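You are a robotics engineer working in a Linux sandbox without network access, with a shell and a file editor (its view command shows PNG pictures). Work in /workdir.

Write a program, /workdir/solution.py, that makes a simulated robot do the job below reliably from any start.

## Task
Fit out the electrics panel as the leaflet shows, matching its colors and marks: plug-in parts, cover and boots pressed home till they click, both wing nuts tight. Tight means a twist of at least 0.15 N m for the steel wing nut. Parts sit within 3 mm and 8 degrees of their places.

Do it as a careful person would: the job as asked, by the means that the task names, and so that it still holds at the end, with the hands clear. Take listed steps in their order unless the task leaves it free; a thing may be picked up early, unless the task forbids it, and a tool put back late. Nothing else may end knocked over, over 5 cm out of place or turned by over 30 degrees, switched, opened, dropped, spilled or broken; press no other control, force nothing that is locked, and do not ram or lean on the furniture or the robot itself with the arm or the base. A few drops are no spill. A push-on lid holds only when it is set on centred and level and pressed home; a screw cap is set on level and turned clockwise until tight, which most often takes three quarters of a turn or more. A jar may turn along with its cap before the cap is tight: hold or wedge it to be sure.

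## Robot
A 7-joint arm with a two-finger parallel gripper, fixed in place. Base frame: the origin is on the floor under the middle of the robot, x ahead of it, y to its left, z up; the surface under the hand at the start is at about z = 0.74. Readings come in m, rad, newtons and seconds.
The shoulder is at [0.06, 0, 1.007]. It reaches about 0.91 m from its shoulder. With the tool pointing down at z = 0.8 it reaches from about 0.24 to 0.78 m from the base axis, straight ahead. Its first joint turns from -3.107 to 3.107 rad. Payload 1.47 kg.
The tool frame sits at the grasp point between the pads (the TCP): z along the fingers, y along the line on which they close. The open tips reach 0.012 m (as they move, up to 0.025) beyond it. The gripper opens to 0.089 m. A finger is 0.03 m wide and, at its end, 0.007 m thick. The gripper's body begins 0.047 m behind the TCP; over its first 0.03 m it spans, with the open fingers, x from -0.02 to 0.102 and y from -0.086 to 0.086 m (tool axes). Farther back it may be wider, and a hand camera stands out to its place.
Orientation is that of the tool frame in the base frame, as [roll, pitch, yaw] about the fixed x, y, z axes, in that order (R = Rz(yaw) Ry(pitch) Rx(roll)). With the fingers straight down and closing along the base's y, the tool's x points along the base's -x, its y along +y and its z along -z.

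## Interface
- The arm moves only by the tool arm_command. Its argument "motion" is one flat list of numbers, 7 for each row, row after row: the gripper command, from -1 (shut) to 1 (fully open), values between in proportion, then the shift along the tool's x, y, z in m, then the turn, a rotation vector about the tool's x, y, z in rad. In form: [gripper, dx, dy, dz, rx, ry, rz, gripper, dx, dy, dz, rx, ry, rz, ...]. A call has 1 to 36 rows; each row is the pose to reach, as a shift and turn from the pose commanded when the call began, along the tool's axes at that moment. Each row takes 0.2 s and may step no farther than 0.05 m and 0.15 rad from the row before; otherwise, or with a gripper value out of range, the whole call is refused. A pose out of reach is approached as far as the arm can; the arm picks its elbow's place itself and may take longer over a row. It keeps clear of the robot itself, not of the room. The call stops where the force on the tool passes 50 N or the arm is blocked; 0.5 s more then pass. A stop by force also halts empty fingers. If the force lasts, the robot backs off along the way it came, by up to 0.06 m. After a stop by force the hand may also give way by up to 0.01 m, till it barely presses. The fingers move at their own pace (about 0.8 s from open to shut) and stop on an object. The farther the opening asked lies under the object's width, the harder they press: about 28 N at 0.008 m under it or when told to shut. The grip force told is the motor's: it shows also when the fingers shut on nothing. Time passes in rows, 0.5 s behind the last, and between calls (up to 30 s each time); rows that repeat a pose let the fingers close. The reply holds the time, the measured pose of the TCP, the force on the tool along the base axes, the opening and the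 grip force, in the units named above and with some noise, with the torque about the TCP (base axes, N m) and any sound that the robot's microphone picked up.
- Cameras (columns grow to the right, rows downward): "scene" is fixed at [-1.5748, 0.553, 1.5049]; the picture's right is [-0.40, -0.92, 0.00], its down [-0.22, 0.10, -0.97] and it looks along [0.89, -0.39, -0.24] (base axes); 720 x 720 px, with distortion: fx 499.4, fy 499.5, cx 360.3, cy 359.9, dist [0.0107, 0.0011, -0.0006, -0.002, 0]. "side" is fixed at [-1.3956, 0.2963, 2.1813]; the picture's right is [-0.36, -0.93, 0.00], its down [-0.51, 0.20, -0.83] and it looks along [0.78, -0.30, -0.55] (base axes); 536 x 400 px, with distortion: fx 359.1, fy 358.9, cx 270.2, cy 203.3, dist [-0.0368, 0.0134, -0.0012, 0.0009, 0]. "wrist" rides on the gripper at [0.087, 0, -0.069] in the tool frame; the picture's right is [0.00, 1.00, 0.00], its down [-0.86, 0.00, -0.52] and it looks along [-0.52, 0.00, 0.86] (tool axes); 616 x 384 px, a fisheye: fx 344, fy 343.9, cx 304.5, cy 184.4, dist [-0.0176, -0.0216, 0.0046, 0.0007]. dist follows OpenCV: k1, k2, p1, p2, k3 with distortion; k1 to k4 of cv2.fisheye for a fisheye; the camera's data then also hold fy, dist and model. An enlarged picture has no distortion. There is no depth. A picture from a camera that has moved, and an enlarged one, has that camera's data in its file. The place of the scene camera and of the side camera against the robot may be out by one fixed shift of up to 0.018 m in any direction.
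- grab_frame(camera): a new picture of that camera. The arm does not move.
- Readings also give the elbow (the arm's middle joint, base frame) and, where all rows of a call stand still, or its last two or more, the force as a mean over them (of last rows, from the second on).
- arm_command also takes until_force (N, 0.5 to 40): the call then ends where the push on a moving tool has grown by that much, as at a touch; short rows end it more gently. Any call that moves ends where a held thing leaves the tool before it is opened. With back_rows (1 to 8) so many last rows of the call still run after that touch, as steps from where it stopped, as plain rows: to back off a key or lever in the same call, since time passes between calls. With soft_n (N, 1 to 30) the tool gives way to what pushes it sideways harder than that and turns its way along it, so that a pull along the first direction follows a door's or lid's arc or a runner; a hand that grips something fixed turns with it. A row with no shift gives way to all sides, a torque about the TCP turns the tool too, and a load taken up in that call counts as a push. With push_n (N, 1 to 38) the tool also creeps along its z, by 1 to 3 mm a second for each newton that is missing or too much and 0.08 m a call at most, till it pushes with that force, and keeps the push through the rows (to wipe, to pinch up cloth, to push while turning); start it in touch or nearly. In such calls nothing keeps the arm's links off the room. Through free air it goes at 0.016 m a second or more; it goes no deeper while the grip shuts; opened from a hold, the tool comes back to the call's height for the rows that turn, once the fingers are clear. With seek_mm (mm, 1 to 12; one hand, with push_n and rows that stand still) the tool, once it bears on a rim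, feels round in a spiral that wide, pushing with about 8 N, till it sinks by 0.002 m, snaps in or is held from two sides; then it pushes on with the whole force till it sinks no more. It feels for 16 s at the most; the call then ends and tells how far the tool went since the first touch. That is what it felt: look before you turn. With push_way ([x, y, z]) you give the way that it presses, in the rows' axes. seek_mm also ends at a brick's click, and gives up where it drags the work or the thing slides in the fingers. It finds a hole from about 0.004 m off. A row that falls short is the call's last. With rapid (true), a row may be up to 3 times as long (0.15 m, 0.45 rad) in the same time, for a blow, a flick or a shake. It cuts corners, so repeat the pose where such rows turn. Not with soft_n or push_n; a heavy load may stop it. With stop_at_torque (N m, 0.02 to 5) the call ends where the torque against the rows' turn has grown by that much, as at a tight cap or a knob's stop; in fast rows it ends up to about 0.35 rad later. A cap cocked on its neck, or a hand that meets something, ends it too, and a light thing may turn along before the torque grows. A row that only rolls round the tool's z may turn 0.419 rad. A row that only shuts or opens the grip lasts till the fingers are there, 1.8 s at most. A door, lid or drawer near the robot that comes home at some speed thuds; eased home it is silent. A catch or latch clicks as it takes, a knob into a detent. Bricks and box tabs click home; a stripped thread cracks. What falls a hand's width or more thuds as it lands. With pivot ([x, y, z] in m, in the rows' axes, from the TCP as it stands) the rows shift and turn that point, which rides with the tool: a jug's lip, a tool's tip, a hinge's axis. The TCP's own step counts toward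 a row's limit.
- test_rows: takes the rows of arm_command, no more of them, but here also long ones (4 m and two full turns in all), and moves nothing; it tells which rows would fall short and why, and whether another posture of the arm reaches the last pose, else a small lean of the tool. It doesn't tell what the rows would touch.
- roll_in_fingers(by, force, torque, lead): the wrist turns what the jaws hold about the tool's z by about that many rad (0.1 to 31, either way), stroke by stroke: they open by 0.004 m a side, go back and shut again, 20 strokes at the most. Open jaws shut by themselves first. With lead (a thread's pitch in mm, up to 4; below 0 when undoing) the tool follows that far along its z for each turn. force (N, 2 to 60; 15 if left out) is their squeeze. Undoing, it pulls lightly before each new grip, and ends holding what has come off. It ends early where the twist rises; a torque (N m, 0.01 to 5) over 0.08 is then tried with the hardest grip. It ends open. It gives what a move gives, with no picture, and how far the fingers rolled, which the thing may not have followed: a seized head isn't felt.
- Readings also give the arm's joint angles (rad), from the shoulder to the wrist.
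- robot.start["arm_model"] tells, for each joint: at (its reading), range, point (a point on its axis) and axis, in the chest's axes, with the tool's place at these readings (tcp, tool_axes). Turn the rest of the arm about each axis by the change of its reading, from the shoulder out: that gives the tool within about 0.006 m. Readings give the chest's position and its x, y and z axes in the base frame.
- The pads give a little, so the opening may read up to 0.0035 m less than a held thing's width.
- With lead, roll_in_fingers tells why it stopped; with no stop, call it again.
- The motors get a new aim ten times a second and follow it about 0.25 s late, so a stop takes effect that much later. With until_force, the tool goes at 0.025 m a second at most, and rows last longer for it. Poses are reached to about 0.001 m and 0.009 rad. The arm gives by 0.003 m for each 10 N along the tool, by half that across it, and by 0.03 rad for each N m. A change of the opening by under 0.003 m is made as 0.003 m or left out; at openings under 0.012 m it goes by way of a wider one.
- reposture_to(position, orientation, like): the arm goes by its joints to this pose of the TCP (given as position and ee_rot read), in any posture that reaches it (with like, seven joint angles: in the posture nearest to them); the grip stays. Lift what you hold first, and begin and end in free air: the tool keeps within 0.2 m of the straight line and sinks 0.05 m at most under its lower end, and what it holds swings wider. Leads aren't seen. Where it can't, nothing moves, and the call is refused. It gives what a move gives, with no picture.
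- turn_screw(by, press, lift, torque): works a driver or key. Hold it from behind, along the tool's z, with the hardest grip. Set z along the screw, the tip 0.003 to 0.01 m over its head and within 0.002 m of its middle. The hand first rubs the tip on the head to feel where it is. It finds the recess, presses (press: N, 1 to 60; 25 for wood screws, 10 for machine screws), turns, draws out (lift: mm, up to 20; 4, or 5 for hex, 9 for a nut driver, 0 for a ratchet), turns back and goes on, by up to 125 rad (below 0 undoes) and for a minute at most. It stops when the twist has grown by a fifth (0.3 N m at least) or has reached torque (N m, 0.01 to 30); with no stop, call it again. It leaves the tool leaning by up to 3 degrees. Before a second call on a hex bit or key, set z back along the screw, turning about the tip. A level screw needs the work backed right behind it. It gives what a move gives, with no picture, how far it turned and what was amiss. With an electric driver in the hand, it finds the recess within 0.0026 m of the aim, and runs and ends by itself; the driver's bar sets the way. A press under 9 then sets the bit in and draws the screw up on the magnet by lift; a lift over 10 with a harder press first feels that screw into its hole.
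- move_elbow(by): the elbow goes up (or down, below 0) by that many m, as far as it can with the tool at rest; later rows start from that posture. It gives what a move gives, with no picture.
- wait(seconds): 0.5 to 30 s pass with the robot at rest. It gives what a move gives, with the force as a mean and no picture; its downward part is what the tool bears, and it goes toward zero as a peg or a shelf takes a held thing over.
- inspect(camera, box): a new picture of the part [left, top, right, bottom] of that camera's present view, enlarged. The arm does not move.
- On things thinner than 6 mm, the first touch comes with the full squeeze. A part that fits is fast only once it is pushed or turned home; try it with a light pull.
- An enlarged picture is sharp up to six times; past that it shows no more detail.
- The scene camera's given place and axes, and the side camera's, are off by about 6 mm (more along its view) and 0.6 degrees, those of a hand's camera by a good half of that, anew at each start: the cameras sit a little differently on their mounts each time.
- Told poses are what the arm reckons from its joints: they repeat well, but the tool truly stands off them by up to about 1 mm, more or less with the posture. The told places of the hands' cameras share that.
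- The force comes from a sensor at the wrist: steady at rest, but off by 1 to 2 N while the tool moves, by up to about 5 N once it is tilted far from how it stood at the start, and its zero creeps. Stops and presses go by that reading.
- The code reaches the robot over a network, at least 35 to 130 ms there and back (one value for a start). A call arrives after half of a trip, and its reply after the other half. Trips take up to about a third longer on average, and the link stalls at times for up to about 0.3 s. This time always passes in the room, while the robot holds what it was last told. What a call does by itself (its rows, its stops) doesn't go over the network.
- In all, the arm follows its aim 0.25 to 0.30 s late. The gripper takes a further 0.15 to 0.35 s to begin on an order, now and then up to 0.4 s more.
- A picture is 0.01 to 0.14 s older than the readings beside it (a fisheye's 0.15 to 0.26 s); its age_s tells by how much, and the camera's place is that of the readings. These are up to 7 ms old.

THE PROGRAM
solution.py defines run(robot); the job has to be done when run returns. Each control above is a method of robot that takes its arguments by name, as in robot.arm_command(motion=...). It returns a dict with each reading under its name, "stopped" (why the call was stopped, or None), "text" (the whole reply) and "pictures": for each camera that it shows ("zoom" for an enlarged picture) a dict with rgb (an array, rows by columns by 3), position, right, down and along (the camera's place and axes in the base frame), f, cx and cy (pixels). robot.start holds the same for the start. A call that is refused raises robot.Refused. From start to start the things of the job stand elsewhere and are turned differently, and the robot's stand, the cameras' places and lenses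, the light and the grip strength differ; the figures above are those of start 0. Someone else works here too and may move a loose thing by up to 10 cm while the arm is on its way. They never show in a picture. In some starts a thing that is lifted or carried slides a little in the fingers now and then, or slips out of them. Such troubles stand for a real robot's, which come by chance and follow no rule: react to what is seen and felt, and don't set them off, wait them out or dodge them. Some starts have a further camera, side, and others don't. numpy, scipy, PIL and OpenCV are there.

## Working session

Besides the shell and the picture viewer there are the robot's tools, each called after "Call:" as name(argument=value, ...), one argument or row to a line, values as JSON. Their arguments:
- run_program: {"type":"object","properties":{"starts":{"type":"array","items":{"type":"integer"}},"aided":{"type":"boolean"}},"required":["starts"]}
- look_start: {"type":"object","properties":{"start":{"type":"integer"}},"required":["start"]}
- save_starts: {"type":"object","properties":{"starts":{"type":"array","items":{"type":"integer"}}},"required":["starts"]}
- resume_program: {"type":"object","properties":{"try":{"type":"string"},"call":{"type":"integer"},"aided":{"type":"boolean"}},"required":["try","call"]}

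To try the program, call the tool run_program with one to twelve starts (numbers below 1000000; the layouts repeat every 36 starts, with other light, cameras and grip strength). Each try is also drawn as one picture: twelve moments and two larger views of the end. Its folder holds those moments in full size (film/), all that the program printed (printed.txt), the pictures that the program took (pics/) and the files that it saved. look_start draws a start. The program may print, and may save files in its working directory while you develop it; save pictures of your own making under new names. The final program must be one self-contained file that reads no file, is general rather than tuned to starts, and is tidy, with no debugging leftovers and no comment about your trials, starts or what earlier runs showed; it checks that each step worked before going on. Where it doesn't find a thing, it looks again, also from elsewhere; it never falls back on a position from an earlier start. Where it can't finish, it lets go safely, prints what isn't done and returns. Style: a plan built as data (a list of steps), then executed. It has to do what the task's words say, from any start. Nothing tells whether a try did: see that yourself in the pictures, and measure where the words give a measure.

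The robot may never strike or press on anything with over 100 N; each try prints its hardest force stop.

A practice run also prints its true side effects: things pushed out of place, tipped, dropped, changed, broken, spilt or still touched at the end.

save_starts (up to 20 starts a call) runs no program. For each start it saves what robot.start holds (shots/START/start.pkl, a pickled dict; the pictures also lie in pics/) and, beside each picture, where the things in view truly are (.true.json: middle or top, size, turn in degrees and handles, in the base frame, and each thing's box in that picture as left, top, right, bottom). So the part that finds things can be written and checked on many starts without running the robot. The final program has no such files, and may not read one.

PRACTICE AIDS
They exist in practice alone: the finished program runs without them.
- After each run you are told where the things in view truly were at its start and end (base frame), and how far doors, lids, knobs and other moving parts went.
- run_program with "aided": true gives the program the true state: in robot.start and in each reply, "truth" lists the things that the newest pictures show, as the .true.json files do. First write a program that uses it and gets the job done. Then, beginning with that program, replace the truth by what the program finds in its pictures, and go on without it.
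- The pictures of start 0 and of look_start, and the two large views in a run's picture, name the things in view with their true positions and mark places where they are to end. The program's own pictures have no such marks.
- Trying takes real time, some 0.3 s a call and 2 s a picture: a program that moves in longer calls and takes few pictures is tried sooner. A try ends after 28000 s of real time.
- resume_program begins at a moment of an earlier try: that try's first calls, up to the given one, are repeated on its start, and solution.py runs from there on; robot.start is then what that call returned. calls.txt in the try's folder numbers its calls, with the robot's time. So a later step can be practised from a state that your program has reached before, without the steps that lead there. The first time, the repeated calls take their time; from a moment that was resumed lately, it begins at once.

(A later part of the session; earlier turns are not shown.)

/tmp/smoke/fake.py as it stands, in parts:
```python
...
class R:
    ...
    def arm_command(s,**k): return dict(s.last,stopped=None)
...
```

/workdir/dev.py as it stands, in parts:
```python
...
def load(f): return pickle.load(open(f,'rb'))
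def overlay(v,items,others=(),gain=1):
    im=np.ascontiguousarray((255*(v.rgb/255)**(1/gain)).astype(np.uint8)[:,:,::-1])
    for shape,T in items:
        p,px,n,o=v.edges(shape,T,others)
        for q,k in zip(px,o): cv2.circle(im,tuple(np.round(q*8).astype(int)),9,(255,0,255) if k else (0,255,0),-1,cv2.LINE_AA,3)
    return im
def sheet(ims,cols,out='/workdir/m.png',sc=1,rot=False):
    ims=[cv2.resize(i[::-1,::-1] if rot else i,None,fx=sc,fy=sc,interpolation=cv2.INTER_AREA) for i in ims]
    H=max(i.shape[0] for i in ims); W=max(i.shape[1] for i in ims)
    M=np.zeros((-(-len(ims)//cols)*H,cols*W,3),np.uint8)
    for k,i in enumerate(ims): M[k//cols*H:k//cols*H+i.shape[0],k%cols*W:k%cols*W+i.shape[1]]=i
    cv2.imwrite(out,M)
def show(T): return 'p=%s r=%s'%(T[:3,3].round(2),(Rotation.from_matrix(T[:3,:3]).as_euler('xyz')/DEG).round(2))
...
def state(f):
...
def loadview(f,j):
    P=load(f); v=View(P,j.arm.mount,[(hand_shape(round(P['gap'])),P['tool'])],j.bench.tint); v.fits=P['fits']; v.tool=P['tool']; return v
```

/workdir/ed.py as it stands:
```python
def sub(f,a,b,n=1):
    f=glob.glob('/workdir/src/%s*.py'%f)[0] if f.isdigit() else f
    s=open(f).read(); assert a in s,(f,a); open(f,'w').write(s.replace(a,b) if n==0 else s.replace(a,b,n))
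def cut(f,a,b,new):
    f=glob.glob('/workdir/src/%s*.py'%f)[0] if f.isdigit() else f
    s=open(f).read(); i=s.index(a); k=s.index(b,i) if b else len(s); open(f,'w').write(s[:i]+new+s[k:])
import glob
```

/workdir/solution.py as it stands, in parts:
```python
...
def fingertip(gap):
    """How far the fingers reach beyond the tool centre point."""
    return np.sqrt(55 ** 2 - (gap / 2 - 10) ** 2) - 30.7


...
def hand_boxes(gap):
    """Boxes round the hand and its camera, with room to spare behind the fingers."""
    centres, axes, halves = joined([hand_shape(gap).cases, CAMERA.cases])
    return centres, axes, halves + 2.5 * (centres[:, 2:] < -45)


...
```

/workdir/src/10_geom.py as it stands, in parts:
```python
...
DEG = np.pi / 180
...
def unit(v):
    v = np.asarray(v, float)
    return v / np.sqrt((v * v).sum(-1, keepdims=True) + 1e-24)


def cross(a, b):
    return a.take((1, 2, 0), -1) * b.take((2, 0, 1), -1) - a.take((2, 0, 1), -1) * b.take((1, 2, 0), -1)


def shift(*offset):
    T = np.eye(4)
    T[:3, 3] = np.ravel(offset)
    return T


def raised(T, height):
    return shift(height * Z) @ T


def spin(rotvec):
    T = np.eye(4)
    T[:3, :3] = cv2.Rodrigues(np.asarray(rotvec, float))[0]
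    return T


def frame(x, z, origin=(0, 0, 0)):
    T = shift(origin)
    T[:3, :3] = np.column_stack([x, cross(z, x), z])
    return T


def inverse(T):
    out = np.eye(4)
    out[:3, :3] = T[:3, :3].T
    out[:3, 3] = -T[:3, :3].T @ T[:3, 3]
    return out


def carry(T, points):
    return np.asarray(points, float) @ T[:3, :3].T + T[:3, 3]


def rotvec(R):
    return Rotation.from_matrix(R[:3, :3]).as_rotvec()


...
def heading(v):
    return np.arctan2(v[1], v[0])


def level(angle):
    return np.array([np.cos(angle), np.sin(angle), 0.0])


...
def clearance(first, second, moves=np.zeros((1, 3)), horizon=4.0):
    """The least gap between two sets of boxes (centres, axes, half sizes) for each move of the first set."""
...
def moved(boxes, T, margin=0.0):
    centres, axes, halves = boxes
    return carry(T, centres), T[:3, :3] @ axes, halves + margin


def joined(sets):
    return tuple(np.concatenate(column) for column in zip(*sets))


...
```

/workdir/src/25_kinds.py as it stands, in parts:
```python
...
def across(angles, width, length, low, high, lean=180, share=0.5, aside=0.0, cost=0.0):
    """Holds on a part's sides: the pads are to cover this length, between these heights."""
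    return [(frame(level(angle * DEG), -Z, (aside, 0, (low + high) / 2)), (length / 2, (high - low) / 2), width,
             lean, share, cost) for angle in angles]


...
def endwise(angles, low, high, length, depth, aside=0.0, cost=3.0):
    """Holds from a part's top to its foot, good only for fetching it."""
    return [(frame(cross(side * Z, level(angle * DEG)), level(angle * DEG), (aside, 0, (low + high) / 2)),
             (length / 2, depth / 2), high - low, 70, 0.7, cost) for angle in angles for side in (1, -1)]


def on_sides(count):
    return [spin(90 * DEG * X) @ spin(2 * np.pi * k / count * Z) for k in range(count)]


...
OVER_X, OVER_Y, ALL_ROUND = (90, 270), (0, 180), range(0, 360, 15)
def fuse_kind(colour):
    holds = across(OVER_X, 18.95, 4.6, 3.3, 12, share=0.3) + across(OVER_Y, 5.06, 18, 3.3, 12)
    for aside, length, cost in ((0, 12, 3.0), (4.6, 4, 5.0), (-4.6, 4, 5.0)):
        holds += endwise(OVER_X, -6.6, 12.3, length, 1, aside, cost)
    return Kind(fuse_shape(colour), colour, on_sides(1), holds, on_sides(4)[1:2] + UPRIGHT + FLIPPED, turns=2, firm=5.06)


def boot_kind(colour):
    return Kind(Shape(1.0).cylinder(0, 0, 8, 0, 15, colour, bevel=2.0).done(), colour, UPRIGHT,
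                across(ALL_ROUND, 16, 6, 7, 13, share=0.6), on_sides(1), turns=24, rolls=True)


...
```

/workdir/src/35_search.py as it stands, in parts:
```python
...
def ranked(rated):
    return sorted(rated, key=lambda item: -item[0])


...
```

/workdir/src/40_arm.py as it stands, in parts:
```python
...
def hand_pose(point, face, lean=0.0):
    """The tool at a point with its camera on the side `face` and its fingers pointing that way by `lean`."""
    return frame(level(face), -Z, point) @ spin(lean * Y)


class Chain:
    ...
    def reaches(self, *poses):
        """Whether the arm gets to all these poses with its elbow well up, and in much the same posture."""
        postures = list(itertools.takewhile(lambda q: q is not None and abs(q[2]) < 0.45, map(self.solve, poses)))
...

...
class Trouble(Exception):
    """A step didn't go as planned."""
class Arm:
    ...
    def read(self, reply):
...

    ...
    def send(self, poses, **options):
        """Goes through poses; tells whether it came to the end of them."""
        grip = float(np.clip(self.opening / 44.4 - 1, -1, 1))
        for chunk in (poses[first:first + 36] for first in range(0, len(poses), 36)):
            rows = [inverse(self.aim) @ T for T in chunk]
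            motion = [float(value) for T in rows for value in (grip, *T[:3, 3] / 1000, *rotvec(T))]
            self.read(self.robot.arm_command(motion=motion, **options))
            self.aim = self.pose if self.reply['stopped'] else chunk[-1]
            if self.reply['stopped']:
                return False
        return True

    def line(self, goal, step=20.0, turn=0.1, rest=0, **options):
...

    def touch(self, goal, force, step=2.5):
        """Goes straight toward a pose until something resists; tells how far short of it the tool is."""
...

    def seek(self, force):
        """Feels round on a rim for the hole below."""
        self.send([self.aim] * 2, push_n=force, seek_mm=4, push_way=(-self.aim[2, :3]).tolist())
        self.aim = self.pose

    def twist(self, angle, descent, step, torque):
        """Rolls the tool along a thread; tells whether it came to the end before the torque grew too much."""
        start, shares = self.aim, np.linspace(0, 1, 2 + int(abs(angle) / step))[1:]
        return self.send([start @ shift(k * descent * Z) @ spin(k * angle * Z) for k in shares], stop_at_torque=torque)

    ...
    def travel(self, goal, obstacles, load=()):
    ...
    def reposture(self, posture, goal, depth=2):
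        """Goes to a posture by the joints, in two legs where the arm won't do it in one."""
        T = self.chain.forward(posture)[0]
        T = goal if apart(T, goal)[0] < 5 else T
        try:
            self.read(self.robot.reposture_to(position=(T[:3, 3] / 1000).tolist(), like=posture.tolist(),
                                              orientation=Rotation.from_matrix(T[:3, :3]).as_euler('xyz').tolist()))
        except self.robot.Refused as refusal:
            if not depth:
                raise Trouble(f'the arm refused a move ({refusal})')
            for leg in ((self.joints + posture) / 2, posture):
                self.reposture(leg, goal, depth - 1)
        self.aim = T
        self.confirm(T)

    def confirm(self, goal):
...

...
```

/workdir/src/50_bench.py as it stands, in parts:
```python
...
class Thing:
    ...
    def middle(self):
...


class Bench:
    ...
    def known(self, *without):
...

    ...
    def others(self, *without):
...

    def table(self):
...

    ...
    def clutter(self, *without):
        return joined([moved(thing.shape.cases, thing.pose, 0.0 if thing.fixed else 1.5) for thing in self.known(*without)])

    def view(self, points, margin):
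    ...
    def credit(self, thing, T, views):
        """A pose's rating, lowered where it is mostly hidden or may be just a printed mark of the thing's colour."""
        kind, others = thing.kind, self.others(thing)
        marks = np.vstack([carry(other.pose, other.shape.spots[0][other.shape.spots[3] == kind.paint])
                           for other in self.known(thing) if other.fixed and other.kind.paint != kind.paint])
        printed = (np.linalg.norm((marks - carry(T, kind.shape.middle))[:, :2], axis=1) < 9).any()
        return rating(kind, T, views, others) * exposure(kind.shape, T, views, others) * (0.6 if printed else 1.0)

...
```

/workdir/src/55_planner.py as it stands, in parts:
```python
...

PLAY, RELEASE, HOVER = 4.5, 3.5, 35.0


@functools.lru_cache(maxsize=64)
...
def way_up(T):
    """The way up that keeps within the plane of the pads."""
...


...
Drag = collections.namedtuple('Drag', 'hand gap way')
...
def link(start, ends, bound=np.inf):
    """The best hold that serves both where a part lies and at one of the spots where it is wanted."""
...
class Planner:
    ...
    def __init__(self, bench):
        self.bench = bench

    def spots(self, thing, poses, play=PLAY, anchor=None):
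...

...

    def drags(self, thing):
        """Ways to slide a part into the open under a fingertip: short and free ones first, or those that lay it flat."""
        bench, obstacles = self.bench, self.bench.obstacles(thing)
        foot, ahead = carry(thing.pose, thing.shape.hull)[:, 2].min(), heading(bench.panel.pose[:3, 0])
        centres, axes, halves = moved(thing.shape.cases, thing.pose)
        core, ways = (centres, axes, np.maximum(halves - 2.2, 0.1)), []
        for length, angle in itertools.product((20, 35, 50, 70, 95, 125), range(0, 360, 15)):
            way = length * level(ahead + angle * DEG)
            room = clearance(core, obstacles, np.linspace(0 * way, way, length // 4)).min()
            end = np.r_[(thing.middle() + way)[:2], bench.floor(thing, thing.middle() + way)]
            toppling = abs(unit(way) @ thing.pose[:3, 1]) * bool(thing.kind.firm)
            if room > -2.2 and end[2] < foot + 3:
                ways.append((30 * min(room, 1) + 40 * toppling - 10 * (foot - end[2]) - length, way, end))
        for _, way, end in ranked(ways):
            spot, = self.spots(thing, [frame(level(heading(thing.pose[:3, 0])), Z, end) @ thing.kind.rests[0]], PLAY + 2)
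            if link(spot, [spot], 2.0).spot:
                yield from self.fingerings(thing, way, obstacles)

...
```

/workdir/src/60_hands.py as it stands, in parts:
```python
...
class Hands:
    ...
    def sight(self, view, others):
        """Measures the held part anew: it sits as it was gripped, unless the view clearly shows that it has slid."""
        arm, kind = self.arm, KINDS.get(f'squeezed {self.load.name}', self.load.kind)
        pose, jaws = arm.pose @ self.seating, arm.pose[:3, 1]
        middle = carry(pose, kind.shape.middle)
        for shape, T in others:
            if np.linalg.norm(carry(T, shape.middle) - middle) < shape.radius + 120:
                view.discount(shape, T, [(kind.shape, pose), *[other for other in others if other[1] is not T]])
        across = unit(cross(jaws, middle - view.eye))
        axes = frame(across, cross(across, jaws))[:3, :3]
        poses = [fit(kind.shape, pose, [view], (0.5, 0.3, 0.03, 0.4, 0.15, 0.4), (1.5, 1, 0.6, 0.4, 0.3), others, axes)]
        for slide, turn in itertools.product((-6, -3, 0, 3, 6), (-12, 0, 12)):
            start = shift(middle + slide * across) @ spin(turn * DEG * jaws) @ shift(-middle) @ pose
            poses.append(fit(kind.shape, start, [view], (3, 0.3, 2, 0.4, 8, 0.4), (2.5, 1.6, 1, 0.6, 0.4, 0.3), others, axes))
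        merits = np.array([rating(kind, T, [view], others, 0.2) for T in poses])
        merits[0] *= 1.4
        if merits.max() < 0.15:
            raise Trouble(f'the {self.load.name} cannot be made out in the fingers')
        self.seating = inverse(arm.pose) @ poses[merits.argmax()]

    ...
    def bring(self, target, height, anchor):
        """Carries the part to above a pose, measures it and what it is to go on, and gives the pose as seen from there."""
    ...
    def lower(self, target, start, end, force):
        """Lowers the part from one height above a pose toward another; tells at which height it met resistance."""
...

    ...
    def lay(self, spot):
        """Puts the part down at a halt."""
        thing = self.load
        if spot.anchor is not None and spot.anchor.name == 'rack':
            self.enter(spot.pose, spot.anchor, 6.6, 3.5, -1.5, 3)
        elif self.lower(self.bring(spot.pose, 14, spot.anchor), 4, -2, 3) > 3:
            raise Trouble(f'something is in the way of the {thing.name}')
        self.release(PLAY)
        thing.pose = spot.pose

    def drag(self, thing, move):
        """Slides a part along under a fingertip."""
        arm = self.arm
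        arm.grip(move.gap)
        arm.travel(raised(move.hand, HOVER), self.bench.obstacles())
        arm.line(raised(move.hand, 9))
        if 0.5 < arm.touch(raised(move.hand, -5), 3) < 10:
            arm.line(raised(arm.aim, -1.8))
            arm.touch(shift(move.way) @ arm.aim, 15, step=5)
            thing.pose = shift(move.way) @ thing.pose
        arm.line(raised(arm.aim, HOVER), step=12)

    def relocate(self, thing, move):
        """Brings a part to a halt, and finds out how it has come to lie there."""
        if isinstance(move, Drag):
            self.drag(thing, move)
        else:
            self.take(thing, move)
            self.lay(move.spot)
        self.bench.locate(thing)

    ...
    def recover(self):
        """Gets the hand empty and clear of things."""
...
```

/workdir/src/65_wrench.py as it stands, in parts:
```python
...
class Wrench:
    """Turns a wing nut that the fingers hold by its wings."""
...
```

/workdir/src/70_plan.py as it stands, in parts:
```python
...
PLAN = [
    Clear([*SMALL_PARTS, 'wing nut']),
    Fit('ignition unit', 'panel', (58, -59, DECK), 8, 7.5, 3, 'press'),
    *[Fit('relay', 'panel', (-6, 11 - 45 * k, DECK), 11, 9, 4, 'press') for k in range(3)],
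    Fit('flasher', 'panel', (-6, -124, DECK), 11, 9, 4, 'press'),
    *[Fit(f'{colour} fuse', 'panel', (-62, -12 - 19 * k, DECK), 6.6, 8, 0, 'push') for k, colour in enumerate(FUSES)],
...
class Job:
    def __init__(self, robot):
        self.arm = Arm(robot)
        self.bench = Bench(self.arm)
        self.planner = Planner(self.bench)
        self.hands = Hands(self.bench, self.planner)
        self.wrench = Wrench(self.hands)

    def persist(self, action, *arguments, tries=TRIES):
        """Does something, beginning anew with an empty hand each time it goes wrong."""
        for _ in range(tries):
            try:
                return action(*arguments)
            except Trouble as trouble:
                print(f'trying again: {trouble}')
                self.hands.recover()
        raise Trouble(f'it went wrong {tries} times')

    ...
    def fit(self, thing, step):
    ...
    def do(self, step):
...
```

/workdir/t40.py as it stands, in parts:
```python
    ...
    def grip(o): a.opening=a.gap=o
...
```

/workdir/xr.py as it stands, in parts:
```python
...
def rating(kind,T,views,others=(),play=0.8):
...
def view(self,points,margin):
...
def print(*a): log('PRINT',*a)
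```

View /workdir/runs/048_start65/v0080.jpg

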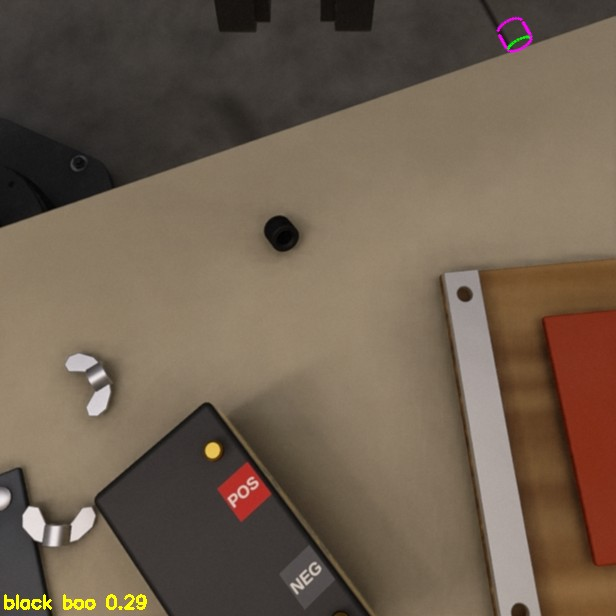

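View /workdir/runs/048_start66/v0194.jpg

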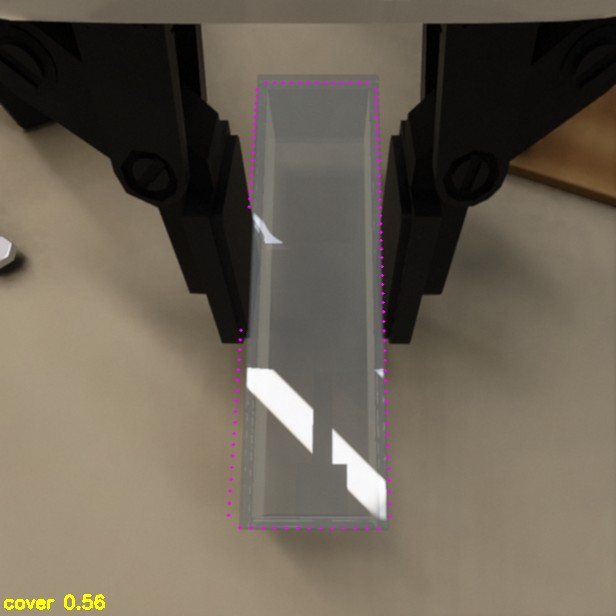

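```bash
cd /workdir; cat dev.py | head -70; grep -n -B3 -A6 "left the tool" runs/048_start65/log.txt | cut -c1-220 | head -40; ls runs/048_start66/state*; grep -n -A14 "^aside(cover)" runs/048_start66/log.txt | cut -c1-200; tail -22 runs/048_start66/log.txt | cut -c1-200
```

```text
import glob,pickle,sys,time
for _f in sorted(glob.glob('/workdir/src/[0-9]*.py')): exec(compile(open(_f).read(),_f,'exec'))
np.set_printoptions(precision=2,suppress=True,linewidth=160)
def load(f): return pickle.load(open(f,'rb'))
def overlay(v,items,others=(),gain=1):
    im=np.ascontiguousarray((255*(v.rgb/255)**(1/gain)).astype(np.uint8)[:,:,::-1])
    for shape,T in items:
        p,px,n,o=v.edges(shape,T,others)
        for q,k in zip(px,o): cv2.circle(im,tuple(np.round(q*8).astype(int)),9,(255,0,255) if k else (0,255,0),-1,cv2.LINE_AA,3)
    return im
def sheet(ims,cols,out='/workdir/m.png',sc=1,rot=False):
    ims=[cv2.resize(i[::-1,::-1] if rot else i,None,fx=sc,fy=sc,interpolation=cv2.INTER_AREA) for i in ims]
    H=max(i.shape[0] for i in ims); W=max(i.shape[1] for i in ims)
    M=np.zeros((-(-len(ims)//cols)*H,cols*W,3),np.uint8)
    for k,i in enumerate(ims): M[k//cols*H:k//cols*H+i.shape[0],k%cols*W:k%cols*W+i.shape[1]]=i
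    cv2.imwrite(out,M)
def show(T): return 'p=%s r=%s'%(T[:3,3].round(2),(Rotation.from_matrix(T[:3,:3]).as_euler('xyz')/DEG).round(2))
def refine_dims(build,D,free,groups,reaches=(3,2,1,0.6,0.4,0.3,0.3),slack=(1,1,1,.5,.5,.5),others=()):
    """groups: list of [views,T]; returns dims"""
    D=dict(D); nd=len(free); ng=len(groups)
    drift=np.zeros(nd+6*ng)
    prior=np.diag(np.r_[[1/2.**2]*nd,np.tile(1/(np.array(slack)*[1,1,1,DEG,DEG,DEG])**2,ng)])
    for reach in reaches:
        S=build(**D); Sp=[build(**{**D,k:D[k]+1e-4}) for k in free]; B=[]
        for g,(views,T) in enumerate(groups):
            mid=carry(T,S.middle)
            for v in views:
                p,r,o,w=match_edges(v,S,T,reach,others)
                if not len(p): continue
                J=np.zeros((len(p),nd+6*ng))
                for k,s in enumerate(Sp):
                    q=v.edges(s,T,others)[0]
                    if len(q)==len(p): J[:,k]=((q-p)*r).sum(1)/1e-4
                J[:,nd+6*g:nd+6*g+6]=np.hstack([r,np.cross(p-mid,r)]); B.append((J,o,w))
        J,o,w=joined(B); st=robust_step(J,o,w,reach,prior,drift); drift+=st
        for k,n in enumerate(free): D[n]+=st[k]
        for g in range(ng):
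            s=st[nd+6*g:nd+6*g+6]; T=groups[g][1]; mid=carry(T,S.middle); groups[g][1]=shift(mid+s[:3])@spin(s[3:])@shift(-mid)@T
    print({k:round(float(D[k]),2) for k in free},'rms %.3f'%np.sqrt(np.average(np.minimum((o-J@st)**2,.09),weights=w)))
    return D
NAMES={'battery pad':'pad','small battery':'battery','hold-down bar':'bar','steel wing nut':'wing nut','red terminal boot':'red boot','black terminal boot':'black boot','fuse cover':'cover','pad rest':'rest','unit rest':'cradle','fuse strip':'rack'}
ALL=['pad','rack','battery','bar','ignition unit','rest','cover','flasher','cradle']+['relay']*3+['red boot','black boot']+[c+' fuse' for c in('green','red','yellow','beige','blue','white')]+['wing nut']*2
def survey(run):
    D=load(run+'/survey.pkl'); st=int(run.split('start')[1])%36
    a=Arm(type('R',(),dict(start=load(f'/workdir/shots/{st}/start.pkl')))); b=Bench(a); b.panel.pose=D['panel']; a.mount=D['mount']
    V=[View(P,D['mount'],[(hand_shape(round(P['gap'])),P['tool'])]) for P in D['log']]
    b.tint=np.median([v.tint for v in V[7:17]],0); b.tints=[v.tint for v in V]
    for v in V: v.tint=b.tint
    from tr import truth
    tr={}
    for t in D['truth']+truth(st): tr[(NAMES.get(t['name'],t['name']),tuple(t['centre']))]=t
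    return D,b,V,tr
def state(f):
    S=load(f); S['start']['pictures']['wrist']['rgb']=np.zeros((384,616,3),np.uint8)
    j=Job(type('R',(),dict(start=S['start']))); a,b=j.arm,j.bench; a.mount,a.opening,b.tint=S['mount'],S['opening'],S['tint']
    b.things=[]
    for n,T,fx in S['things']:
        t=Thing(n,T); t.fixed=fx; b.things.append(t)
    for t,f in zip(b.things,S.get('handled',())): t.handled=f
    b.panel=b.things[0]; k,j.hands.seating,j.hands.width=S['hands']; j.hands.load=None if k is None else b.things[k]
    return j
def loadview(f,j):
    P=load(f); v=View(P,j.arm.mount,[(hand_shape(round(P['gap'])),P['tool'])],j.bench.tint); v.fits=P['fits']; v.tool=P['tool']; return v
55-   #66 t120 arm3  p[132.6 160.4  65.5] F[-0.3  0.   0. ] M[-0.01 -0.04  0.01] g15.6  
56-take(black boot) -> None pick L0 cpu0.1
57-   #67 t121 arm4  p[132.2 160.  179. ] F[-0.2  0.1  0.4] M[-0.01 -0.03  0.01] g15.6  
58:   #68 t124 rep  p[-141.   320.5  178.5] F[ 0.  -0.2  0.2] M[0.03 0.   0.01] g6.8 the held thing left the tool heard: thud
59-   #69 t126 arm5  p[-139.5  319.7   44.4] F[-0.1  0.   0.7] M[0.   0.   0.02] g6.8  
60-bring TROUBLE the black boot is not in the fingers
61-PRINT trying again: the black boot is not in the fingers
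62-   #70 t127 arm3  p[-140.2  319.4   79.1] F[0.2 0.1 0.3] M[-0.02  0.02  0.01] g6.8  
63-recover() -> None  cpu0.0
64-   #71 t128 arm2  p[-140.3  318.7  128.7] F[0.3 0.4 0.2] M[-0.08  0.05  0.01] g6.8  
runs/048_start66/state103.pkl
runs/048_start66/state108.pkl
runs/048_start66/state153.pkl
runs/048_start66/state158.pkl
runs/048_start66/state169.pkl
runs/048_start66/state189.pkl
runs/048_start66/state194.pkl
runs/048_start66/state196.pkl
runs/048_start66/state52.pkl
150:aside(cover) -> move 0.8 w34 -> L20u p[ 80.  400.    0.9] r[ -0.1  -0.  134.9]  cpu0.4
151-   #180 t316 arm2  p[ 213.6 -213.9  185.7] F[-0.1 -0.6 -0.3] M[ 0.09 -0.05  0.02] g42.9  
152-   #181 t317 arm2  p[ 198.5 -206.5  238.4] F[-0.4 -0.5 -1.2] M[ 0.06 -0.09  0.02] g42.9  
153-   #182 t320 rep  p[ 178.  -290.1  239.3] F[-0.2 -0.2 -0.5] M[ 0.08 -0.04  0.  ] g42.9  
154-   #183 t322 arm6  p[ 217.6 -312.    66.3] F[ 0.2 -0.2 -1. ] M[0.08 0.01 0.  ] g43.1  
155-   #186 t324 arm1  p[ 218.  -311.9   58.5] F[ 0.1 -0.8 -0.2] M[0.15 0.02 0.04] g42.9  
156-   #187 t326 arm6 {'until_force': 6} p[ 217.8 -311.7   31. ] F[-0.3 -0.3 -0.4] M[ 0.09 -0.04  0.  ] g42.9  
157-   #188 t327 arm2  p[ 217.8 -311.8   31.2] F[-0.6 -0.3 -0.3] M[ 0.07 -0.07 -0.01] g34.1  
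158-   #189 t328 arm3  p[ 217.4 -312.3   65.6] F[ 0.1 -0.4 -0.6] M[0.09 0.02 0.01] g34.1  
159-take(cover) -> None pick L20u cpu0.2
160-   #190 t331 arm9  p[ 139.  -267.5  317.5] F[-0.3 -0.2 -1.4] M[ 0.07 -0.04  0.  ] g34.1  
161-   #191 t333 rep  p[ 75.1 397.  319.9] F[-0.2 -0.2 -0.8] M[0.07 0.   0.01] g34.1  
162-   #192 t336 arm10  p[ 76.8 396.8  46.3] F[ 0.1 -0.1 -0.7] M[0.06 0.04 0.02] g34.1  
163-bring() -> p[ 80.  400.    0.9] r[ -0.1  -0.  134.9] in-hand change p[0.9 0.1 1.8] r[0.  6.  0.1]  cpu0.3
164-   #195 t338 arm2  p[ 78.8 397.6  41.4] F[-0.5 -0.9  3.4] M[ 0.34 -0.05  0.03] g34.1  
   #190 t331 arm9  p[ 139.  -267.5  317.5] F[-0.3 -0.2 -1.4] M[ 0.07 -0.04  0.  ] g34.1  
   #191 t333 rep  p[ 75.1 397.  319.9] F[-0.2 -0.2 -0.8] M[0.07 0.   0.01] g34.1  
   #192 t336 arm10  p[ 76.8 396.8  46.3] F[ 0.1 -0.1 -0.7] M[0.06 0.04 0.02] g34.1  
bring() -> p[ 80.  400.    0.9] r[ -0.1  -0.  134.9] in-hand change p[0.9 0.1 1.8] r[0.  6.  0.1]  cpu0.3
   #195 t338 arm2  p[ 78.8 397.6  41.4] F[-0.5 -0.9  3.4] M[ 0.34 -0.05  0.03] g34.1  
   #196 t339 arm4 {'until_force': 3} p[ 78.5 397.4  40.9] F[-0.3 -0.3 -0.2] M[0.07 0.   0.01] g34.1 stopped in row 4: FORCE 
lower() -> 6.53  cpu0.0
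Traceback (most recent call last):
  File "solution.py", line 2193, in run
    try: script(j)
         ~~~~~~^^^
  File "solution.py", line 2215, in script
    b.locate(t); m=j.planner.aside(t); h.relocate(t,m)
                                       ~~~~~~~~~~^^^^^
  File "solution.py", line 1789, in relocate
    self.lay(move.spot)
    ~~~~~~~~^^^^^^^^^^^
  File "solution.py", line 1767, in lay
    raise Trouble(f'something is in the way of the {thing.name}')
<run_path>.Trouble: something is in the way of the cover

=== snapshot 196 end t 339 real 425 cpu 72 MB 329
```

```bash
cd /workdir; cat > t46.py <<'E'
exec(open('dev.py').read())
j=state('runs/048_start66/state189.pkl'); v=loadview('runs/048_start66/v0194.pkl',j); h=j.hands; b=j.bench
j.arm.pose=v.tool; kind=h.load.kind; pose=v.tool@h.seating; o=b.others()
p1=fit(kind.shape,pose,[v],(0.5,0.3,0.03,0.4,0.15,0.4),(1.5,1,0.6,0.4,0.3),o)
p2=fit(kind.shape,pose,[v],(1,1,0.03,1,0.15,1),(2.5,1.5,1,0.6,0.4,0.3),o)
print(rating(kind,pose,[v],o,0.2),rating(kind,p1,[v],o,0.2),rating(kind,p2,[v],o,0.2),show(inverse(pose)@p1),show(inverse(pose)@p2))
print(show(inverse(h.seating)))
ims=[overlay(v,[(kind.shape,pose)]),overlay(v,[(kind.shape,p2)])]
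for n in (185,):
    w=loadview('runs/048_start66/v%04d.pkl'%n,j); ims.append(overlay(w,[(kind.shape,w.fits[0][2])])); print(w.fits[0][0])
sheet(ims,3,rot=True,sc=0.85)
E
python3 t46.py
```

```text
0.3544082774540896 0.3709005095018029 0.39042630517919796 p=[-0.27 -0.01  0.  ] r=[ 0.01 -0.   -0.06] p=[-0.31 -0.3   0.  ] r=[ 0.05 -0.   -0.03]
p=[ 0.    4.72 31.55] r=[180. -20. -90.]
0.7157114923897567
```

View /workdir/m.png

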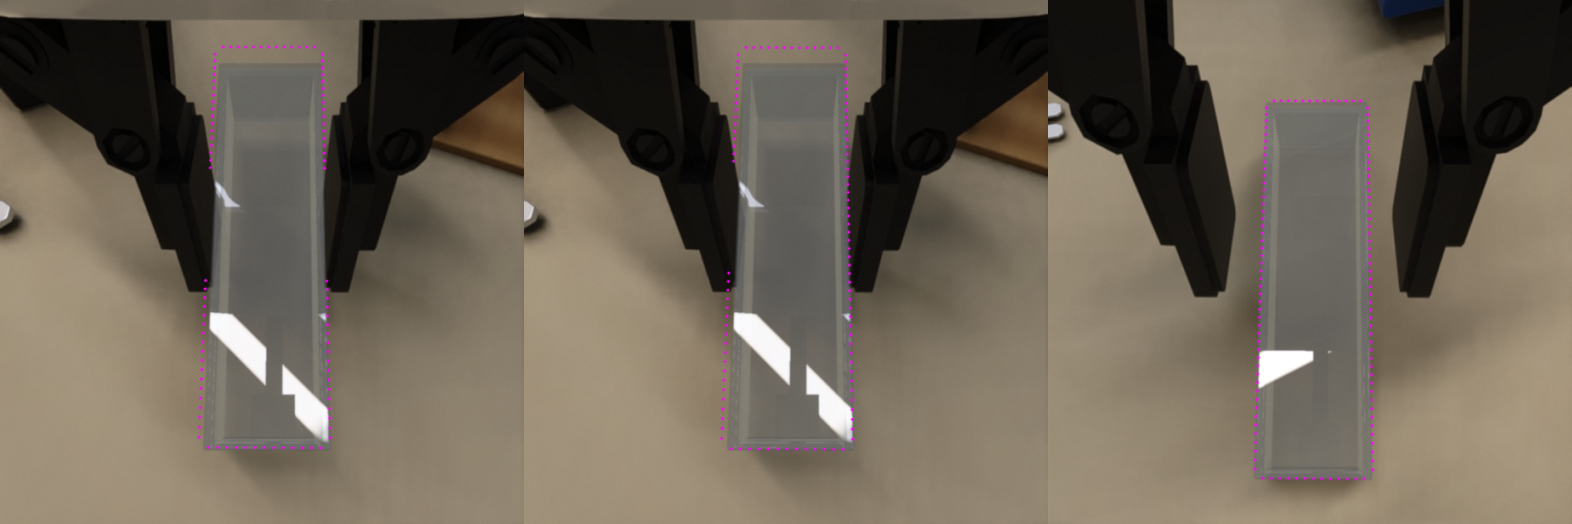

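```bash
cd /workdir; cat > t46.py <<'E'
exec(open('dev.py').read())
j=state('runs/048_start66/state189.pkl'); v=loadview('runs/048_start66/v0194.pkl',j); h=j.hands; b=j.bench
j.arm.pose=v.tool; kind=h.load.kind; pose=v.tool@h.seating; o=b.others(); jaws=v.tool[:3,1]; mid=carry(pose,kind.shape.middle)
R=[]
for dx in (-6,-3,0,3,6):
  for dz in (0,3,6,9):
    for t in (-6,0,6):
        st=shift(mid+v.tool[:3,:3]@(dx,0,dz))@spin(t*DEG*jaws)@shift(-mid)@pose
        T=fit(kind.shape,st,[v],(3,0.3,3,0.4,8,0.4),(2.5,1.6,1,0.6,0.4,0.3),o,v.tool[:3,:3])
        R.append((rating(kind,T,[v],o,0.2),T))
for m,T in ranked(R)[:12:2]: print(round(m,2),(carry(T,kind.shape.middle)-mid)@v.tool[:3,:3],carry(T,kind.shape.middle)-mid,rotvec(T@inverse(pose))@v.tool[:3,:3]/DEG)
sheet([overlay(v,[(kind.shape,ranked(R)[0][1])])],1,rot=True)
E
python3 t46.py; grep -h "in-hand change" runs/04[3-8]*/log.txt | sed -E 's/.*in-hand change//; s/cpu.*//' | awk '{print}' | sed -E 's/ +/ /g' | grep -E '[ \[-]([2-9]|[1-9][0-9])\.[0-9]* ?[^T]*(TRUE|$)' | head -30
```

```text
0.74 [-0.98 -0.22  5.02] [-0.23  0.79 -5.05] [-0.04 -0.01 -0.04]
0.73 [-0.88 -0.19  4.75] [-0.2   0.8  -4.77] [-0.02  0.3  -0.03]
0.72 [-0.32 -0.2   4.7 ] [-0.21  1.3  -4.53] [-0.03  0.02 -0.01]
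0.69 [-3.7  -0.2   5.36] [-0.21 -1.64 -6.3 ] [-0.01  1.18 -0.09]
0.67 [-4.12 -0.17  6.28] [-0.18 -1.72 -7.31] [ 0.    0.15 -0.13]
0.64 [-1.68 -0.15  6.88] [-0.16  0.78 -7.04] [-0.03 -2.3   0.02]
 p[1.5 0.1 4.3] r[0. 1.1 0. ] kept 0.08 slid 0.23 TRUE[ 0.8 -0.7 0.3] tilt0 
 p[ 0. -0.1 0. ] r[-0. -0. -0.1] kept 0.53 slid 0.62 TRUE[ 1.6 -1.2 4.6] tilt2 
 p[-0.2 0. -0.2] r[-0. 0. -0.] kept 0.41 slid 0.42 TRUE[-0.9 0.9 -3. ] tilt1 
 p[1.5 0.2 1.8] r[ 0. -3.3 0. ] kept 0.25 slid 0.55 TRUE[-0.3 1.3 0.7] tilt93 
 p[0. 0. 0.] r[ 0. 0. -0.] kept 0.26 slid 0.27 TRUE[-0.7 -2.2 0. ] tilt17 
 p[1.5 0.3 4.8] r[ 0. -0.8 0.1] kept 0.26 slid 0.52 TRUE[-0.4 -2.2 -0.1] tilt1 
 p[-1.9 0. -2.4] r[ -0. -13.7 0. ] kept 0.25 slid 0.47 TRUE[ 0.6 0.4 -1.1] tilt3 
 p[1.2 0.2 1.4] r[-0.1 5.8 0.1] kept 0.21 slid 0.49 TRUE[-0.4 -0.3 1. ] tilt5 
 p[-1.8 0.1 -1.4] r[ 0. -14.7 0. ] kept 0.30 slid 0.45 TRUE[ 1.6 -0.2 -1. ] tilt3 
 p[-2.9 0.1 -2. ] r[ -0. -11.4 0. ] kept 0.24 slid 0.42 TRUE[ 0.5 0.4 -1.4] tilt5 
 p[1.9 0. 1.7] r[-0. 3.7 0. ] kept 0.25 slid 0.51 TRUE[0.6 0. 2.1] tilt85 
 p[0.2 0. 0.2] r[ 0. -0. -0.] kept 0.38 slid 0.38 TRUE[-0.5 -0.7 -3.7] tilt1 
 p[0.5 0. 0.6] r[-0. -0. 0.] kept 0.48 slid 0.52 TRUE[-0.3 -0.7 -4.5] tilt3 
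 p[2.6 0.2 3.4] r[-0. 0.1 0. ] kept 0.21 slid 0.39 
 p[-2.7 0.2 1.3] r[ 0. -0.8 0.2] kept 0.15 slid 0.29 TRUE[-1.6 0.1 3.8] tilt1 
 p[-0.2 0.1 5.4] r[0.2 0.2 0. ] kept 0.15 slid 0.43 TRUE[0.2 0.2 0.6] tilt1 
 p[ 0.1 -0. 0.1] r[ 0. -0. 0.] kept 0.37 slid 0.49 TRUE[ 0.2 -2.6 0.6] tilt1 
 p[ 1.2 -0. 1.2] r[-0. -1.9 0. ] TRUE[ 2.7 -0.5 -1.6] tilt88 
 p[0.9 0.1 1.8] r[0. 6. 0.1] 
```

```bash
cd /workdir; cp -r src src_bak8
cat > /tmp/e.py <<'E'
exec(open('/workdir/ed.py').read())
# kinds
sub('25',"endwise(OVER_X, -6.6, 12.3, length, 1, aside, cost)","endwise(OVER_X, -6.6, 12.3, length, 4, aside, cost)")
sub('25',"""across(ALL_ROUND, 16, 6, 7, 13, share=0.6), on_sides(1), turns=24, rolls=True)""",
"""across(ALL_ROUND, 16, 6, 7, 13, share=0.6), [spin(tilt * DEG * X) for tilt in (90, 132, 180)],
                turns=24, steady=2, rolls=True)""")
# sideways margin
sub('50',"""        return joined([moved(thing.shape.cases, thing.pose, 0.0 if thing.fixed else 1.5) for thing in self.known(*without)])
""","""        \"\"\"Boxes round the things, with some room to spare: sideways for fitted ones, all round for loose ones.\"\"\"
        centres, axes, halves = joined([moved(thing.shape.cases, thing.pose, 0.0 if thing.fixed else 1.0)
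                                        for thing in self.known(*without)])
        return centres, axes, halves + 1.0 * (np.abs(axes[:, 2]) < 0.7)
""")
sub('50',"""        printed = (np.linalg.norm((marks - carry(T, kind.shape.middle))[:, :2], axis=1) < 9).any()
""","""        body = carry(T, kind.shape.spots[0][kind.shape.spots[3] == kind.paint].mean(0))
        printed = (np.linalg.norm((marks - body)[:, :2], axis=1) < 5.5).any()
""")
# pushes
cut('55',"    def drags(self, thing):",None,'''    def ways(self, thing, obstacles):
        """Ways to slide a part into the open: short and free ones first, with a little chance so that retries differ."""
        bench, ways = self.bench, []
        foot, ahead = carry(thing.pose, thing.shape.hull)[:, 2].min(), heading(bench.panel.pose[:3, 0])
        centres, axes, halves = moved(thing.shape.cases, thing.pose)
        core = (centres, axes, np.maximum(halves - 3, 0.1))
        for length, angle in itertools.product((20, 35, 50, 70, 95, 125), range(0, 360, 15)):
            way = length * level(ahead + angle * DEG)
            room = clearance(core, obstacles, np.linspace(0 * way, way, length // 4))
            end = np.r_[(thing.middle() + way)[:2], bench.floor(thing, thing.middle() + way)]
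            if room.min() > min(-2.2, room[0] - 1) and end[2] < foot + 3:
                spot, = self.spots(thing, [frame(level(heading(thing.pose[:3, 0])), Z, end) @ thing.kind.rests[0]], PLAY + 2)
                toppling = abs(unit(way) @ thing.pose[:3, 1]) * bool(thing.kind.firm)
                ways.append((30 * min(room.min(), 1) + 40 * toppling - 10 * (foot - end[2]) - length
                             - 30 * link(spot, [spot], 6.0).cost + 25 * self.chance.random(), way))
        return [way for merit, way in ranked(ways) if merit > -np.inf]

    def drags(self, thing):
        """Ways to move a part with a fingertip: from behind it if there is room, or else from on top."""
        obstacles, hull = self.bench.obstacles(thing), carry(thing.pose, thing.shape.hull)
        body, top = moved(thing.shape.cases, thing.pose), hull[hull[:, 2] > hull[:, 2].max() - 1].mean(0)
        floors = [self.bench.table() + height for height in (1.5, 7.5) if hull[:, 2].min() - 3 < self.bench.table() + height < top[2] - 2]
        ways = self.ways(thing, obstacles)
        for way, floor in itertools.product(ways, floors):
            for T, gap in self.fingerings(np.r_[thing.middle()[:2], floor], way):
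                steps = np.outer(np.arange(thing.shape.radius + 24), -unit(way))
                gaps = clearance(moved(hand_boxes(gap), T), body, steps)
                if gaps.min() < -1.5 and gaps[-1] > 2.5:
                    back = steps[np.flatnonzero(gaps <= 2.5)[-1] + 1]
                    yield from self.sweeps(shift(back) @ T, gap, way + 3 * unit(way), obstacles, 0)
        for way in ways:
            for T, gap in self.fingerings(top - unit(way) * np.ptp(hull @ unit(way)) / 8, way):
                yield from self.sweeps(T, gap, way, obstacles, 5)

    def fingerings(self, point, way):
        """Poses of the hand with one fingertip, or both shut, at a point; broadside to a way first."""
        ahead = heading(self.bench.panel.pose[:3, 0])
        faces = [start + turn * DEG for start in (heading(way), ahead) for turn in (90, -90, 0, 180)] + [heading(point)]
        for lean, face, (gap, finger) in itertools.product((0, 20, 35, 50), faces, FINGERINGS):
            yield hand_pose(point, face, lean * DEG) @ shift(14 * bool(lean), finger * (gap / 2 + 3), -fingertip(gap)), gap

    def sweeps(self, T, gap, way, obstacles, dip):
        """The drag that begins at or just beside a pose of the hand, if there is room for it."""
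        path = np.linspace(0 * way, way, 2 + int(np.linalg.norm(way) / 6))
        offsets = np.outer((0, 1.5, -1.5, 3, -3, 4.5, -4.5), T[:3, 1])
        room = clearance(moved(hand_boxes(gap), T), obstacles, (offsets[:, None] + path).reshape(-1, 3), 1.4)
        room = room.reshape(len(offsets), -1).min(1).round(1)
        T = shift(offsets[room.argmax()]) @ T
        if room.max() > 0.7 and self.bench.arm.chain.reaches(T, raised(T, HOVER), shift(way) @ T):
            yield Drag(raised(T, -dip), gap, way)
''')
sub('55',"PLAY, RELEASE, HOVER = 4.5, 3.5, 35.0\n","PLAY, RELEASE, HOVER = 4.5, 3.5, 35.0\nFINGERINGS = [(0, 0), *itertools.product((42, 62, 88), (1, -1))]\n")
sub('55',"        self.bench = bench\n","        self.bench, self.chance = bench, np.random.default_rng(0)\n")
cut('60',"    def drag(self, thing, move):","    def relocate",'''    def drag(self, thing, move):
        """Slides a part along with a fingertip, bearing on it lightly if the tip has come down on its top."""
        arm = self.arm
        arm.grip(move.gap)
        arm.travel(raised(move.hand, HOVER), self.bench.obstacles())
        arm.line(raised(move.hand, 18))
        if arm.touch(move.hand, 3) > 1.5:
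            arm.line(raised(arm.aim, -1.8))
        arm.touch(shift(move.way) @ arm.aim, 15, step=5)
        thing.pose = shift(move.way) @ thing.pose
        arm.line(shift(-2 * unit(move.way)) @ arm.aim)
        arm.line(raised(arm.aim, HOVER), step=12)

''')
sub('60',"""        elif self.lower(self.bring(spot.pose, 14, spot.anchor), 4, -2, 3) > 3:
            raise Trouble(f'something is in the way of the {thing.name}')
""","""        else:
            self.lower(self.bring(spot.pose, 14, spot.anchor), 6, -2, 3)
""")
cut('60',"        across = unit(cross(jaws, middle - view.eye))","        if merits.max() < 0.15:",'''        across = unit(cross(jaws, middle - view.eye))
        downs = [-way_up(arm.pose), arm.pose[:3, :3] @ self.posture[:3, :3].T @ -way_up(self.posture)]
        guesses = [(1.4, across, 0, 0, (0.5, 0.3, 0.03, 0.4, 0.15, 0.4))]
        guesses += [(1.2, down, slide, 0, (2, 0.3, 0.2, 0.4, 0.5, 0.4)) for down in downs for slide in (2, 4, 6, 8)]
        guesses += [(1.0, way, slide, turn, (3, 0.3, 2, 0.4, 8, 0.4)) for turn in (-12, 0, 12)
                    for way, slide in [(downs[0], 5), *itertools.product([across], (-6, -3, 0, 3, 6))]]
        poses = [fit(kind.shape, shift(middle + slide * way) @ spin(turn * DEG * jaws) @ shift(-middle) @ pose, [view], slack,
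                     (2.5, 1.6, 1, 0.6, 0.4, 0.3)[odds > 1:], others, frame(way, cross(way, jaws))[:3, :3])
                 for odds, way, slide, turn, slack in guesses]
        merits = np.array([odds * rating(kind, T, [view], others, 0.2) for (odds, *_), T in zip(guesses, poses)])
''')
# arm
cut('40',"    def seek(self, force):","    def twist","")
sub('40',"""            self.read(self.robot.arm_command(motion=motion, **options))
""","""            self.read(self.robot.arm_command(motion=motion, **options))
""")
sub('40',"""        self.aim = T
        self.confirm(T)
""","""        self.aim = T
        self.confirm(T)
""")
sub('70',"""        self.wrench = Wrench(self.hands)
""","""        self.wrench = Wrench(self.hands)
        self.mishaps = (Trouble, robot.Refused, ArithmeticError, LookupError, ValueError)
""")
sub('70',"""            except Trouble as trouble:
                print(f'trying again: {trouble}')
                self.hands.recover()
""","""            except self.mishaps as mishap:
                print(f'trying again: {mishap}')
                self.hands.recover()
""")
E
python3 /tmp/e.py
cat > src/80_run.py <<'E'


def describe(step):
    if isinstance(step, Clear):
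        return 'clear the panel'
    return f'{"tighten" if isinstance(step, Tighten) else "fit"} the {step.part}'


def run(robot):
    job, steps = Job(robot), list(PLAN)
    try:
        job.persist(job.prepare)
        while steps:
            job.do(steps[0])
            steps.pop(0)
    except job.mishaps as mishap:
        print(f'giving up: {mishap}')
    with contextlib.suppress(*job.mishaps):
        job.hands.withdraw()
    print(f'not done: {", ".join(map(describe, steps))}' if steps else 'the panel is fitted out')
E
cat t40.py; cat /tmp/smoke/fake.py
```

```text
# offline rehearsal of the whole plan: t40.py layouts...
exec(open('dev.py').read())
def desc(T): return 'L%d%s'%(round(np.arccos(np.clip(-T[2,2],-1,1))/DEG),'u' if T[2,0]>0.02 else 'd' if T[2,0]<-0.02 else '')+('R%d'%(np.arcsin(T[2,1])/DEG) if abs(T[2,1])>0.05 else '')
def ideal(j):
    a,b,h=j.arm,j.bench,j.hands; L=j.L=[]
    def go(T):
        q=a.chain.solve(T,a.joints)
        if q is None: q=a.chain.solve(T)
        if q is None: raise Trouble('line out of reach')
        a.aim=a.pose=T; a.joints=q
    def rep(q,goal,depth=2): a.joints=q; a.aim=a.pose=a.chain.forward(q)[0]
    a.reposture=rep; a.line=lambda T,**k:go(T); a.confirm=lambda T:None
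    def grip(o): a.opening=a.gap=o
    a.grip=grip; a.touch=lambda T,*x,**k:(go(T),3.0)[1]; a.push=lambda *x:True; a.clicked=lambda:False
    def examine(t):
        middle=t.middle(); lying=abs(t.pose[2,2])<0.7; side=heading(t.pose[:3,2] if lying else middle)
        for w in(side,side+100*DEG*np.sign(np.sin(heading(middle)-side)+1e-9)): b.face(middle,190+1.5*t.shape.radius,w,32*DEG)
        return 0.7
    b.examine=examine; b.locate=examine
    def take(t,m):
        goal=t.pose@m.hold; up=way_up(goal); a.grip(m.width+2*PLAY); a.travel(shift(HOVER*up)@goal,b.obstacles()); go(goal); a.grip(m.width); go(shift(HOVER*up)@goal)
        L.append('%.1f w%.0f %s>%s'%(m.cost,m.width,desc(goal),desc(m.spot.pose@m.hold))); j.cost=max(j.cost,m.cost)
        h.load,h.width,h.seating=t,m.width,inverse(m.hold); t.lose(); t.handled=True
    h.take=take; h.feel=lambda:None
    def lay(s): h.carry_to(raised(s.pose,14)); go(s.pose@inverse(h.seating)); h.release(PLAY)
    def enter(seat,anchor,depth,inside,end,force): h.carry_to(raised(seat,depth+9)); go(raised(seat,max(end,0))@inverse(h.seating)); return seat
    h.lay,h.enter=lay,enter
    def nudge(t,n):
        a.grip(n.gap); a.travel(raised(n.hand,HOVER),b.obstacles()); go(n.hand); go(shift(n.way)@n.hand); go(raised(a.aim,HOVER)); L.append('NUDGE %s%s %s g%d %s'%(t.name,carry(inverse(b.panel.pose),t.middle()).round(),desc(n.hand),n.gap,(n.way@b.panel.pose[:3,:3]).round()[:2])); e=t.middle()+n.way; t.pose=frame(level(heading(t.pose[:3,0])),Z,np.r_[e[:2],b.floor(t,e)])@t.kind.rests[0]
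    h.drag=nudge
    w=j.wrench; w.start=lambda:L.append('J7 %.1f'%a.joints[6]); w.run_down=lambda z:None; w.tighten=lambda t:None; a.twist=lambda *x:True
    def grasp(nut):
        goal=w.wound_back(nut.kind.twins(nut.pose),NUT_HOLD)@NUT_HOLD; a.grip(16); a.travel(raised(goal,HOVER),b.obstacles()); go(goal); h.load,h.width,h.seating=nut,2.9,inverse(NUT_HOLD)
    w.grasp=grasp; j.persist=lambda f,*x,**k:f(*x)
def rehearse(n,verbose=False):
    j=state('lay/%02d.pkl'%n); ideal(j); b=j.bench; P=inverse(b.panel.pose); t0=time.process_time(); out=[]
    for t in b.things[3:]:
        if t.pose is not None: t.pose=b.grounded(t)
    for k,s in enumerate(PLAN):
        j.L.clear(); j.cost=0; part=getattr(s,'part','clear'); t=next((t for t in b.things if t.name==part and not t.fixed),None)
        if isinstance(s,Fit) and t.pose is None: t.pose,t.fixed=j.seat(s),True; continue
        p=t and t.pose
        try: j.do(s); bad=''
        except Trouble as e:
            bad='FAIL '+str(e)[:22]
            if t: t.pose,t.fixed=j.seat(s),True
            j.hands.load=None; j.arm.aim=j.arm.pose=hand_pose((450,100,1100),0); j.arm.joints=j.arm.chain.solve(j.arm.aim)
        hops=len([l for l in j.L if l[0]!='J'])
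        if bad or verbose or j.cost>9 or hops>(3 if part.endswith(('fuse','nut','clear')) else 2) or any('NUDGE' in l for l in j.L):
            out.append('\n   %d %s %s r%.0f %s %s'%(k,part,'' if p is None else carry(P,p[:3,3]).round().astype(int),0 if p is None else np.hypot(p[0,3]-60,p[1,3]),' | '.join(j.L),bad))
    print('lay',n,'cpu%.0f'%(time.process_time()-t0),''.join(out),flush=True)
if __name__=='__main__':
    for n in sys.argv[1:]: rehearse(int(n.strip('v')),n.endswith('v'))
import pickle,runpy,numpy as np
from scipy.spatial.transform import Rotation
st=pickle.load(open('/workdir/shots/0/start.pkl','rb'))
class R:
    class Refused(Exception): pass
    start=st; last=dict(st)
    def reposture_to(s,position,orientation,like): s.last=dict(s.last,position=position,ee_rot=orientation,stopped=None); s.last['joint angles']=like; return s.last
    def wait(s,seconds): return s.last
    def arm_command(s,**k): return dict(s.last,stopped=None)
    def inspect(s,**k): raise KeyError('no pictures in the smoke test')
runpy.run_path('/workdir/solution.py')['run'](R())
```

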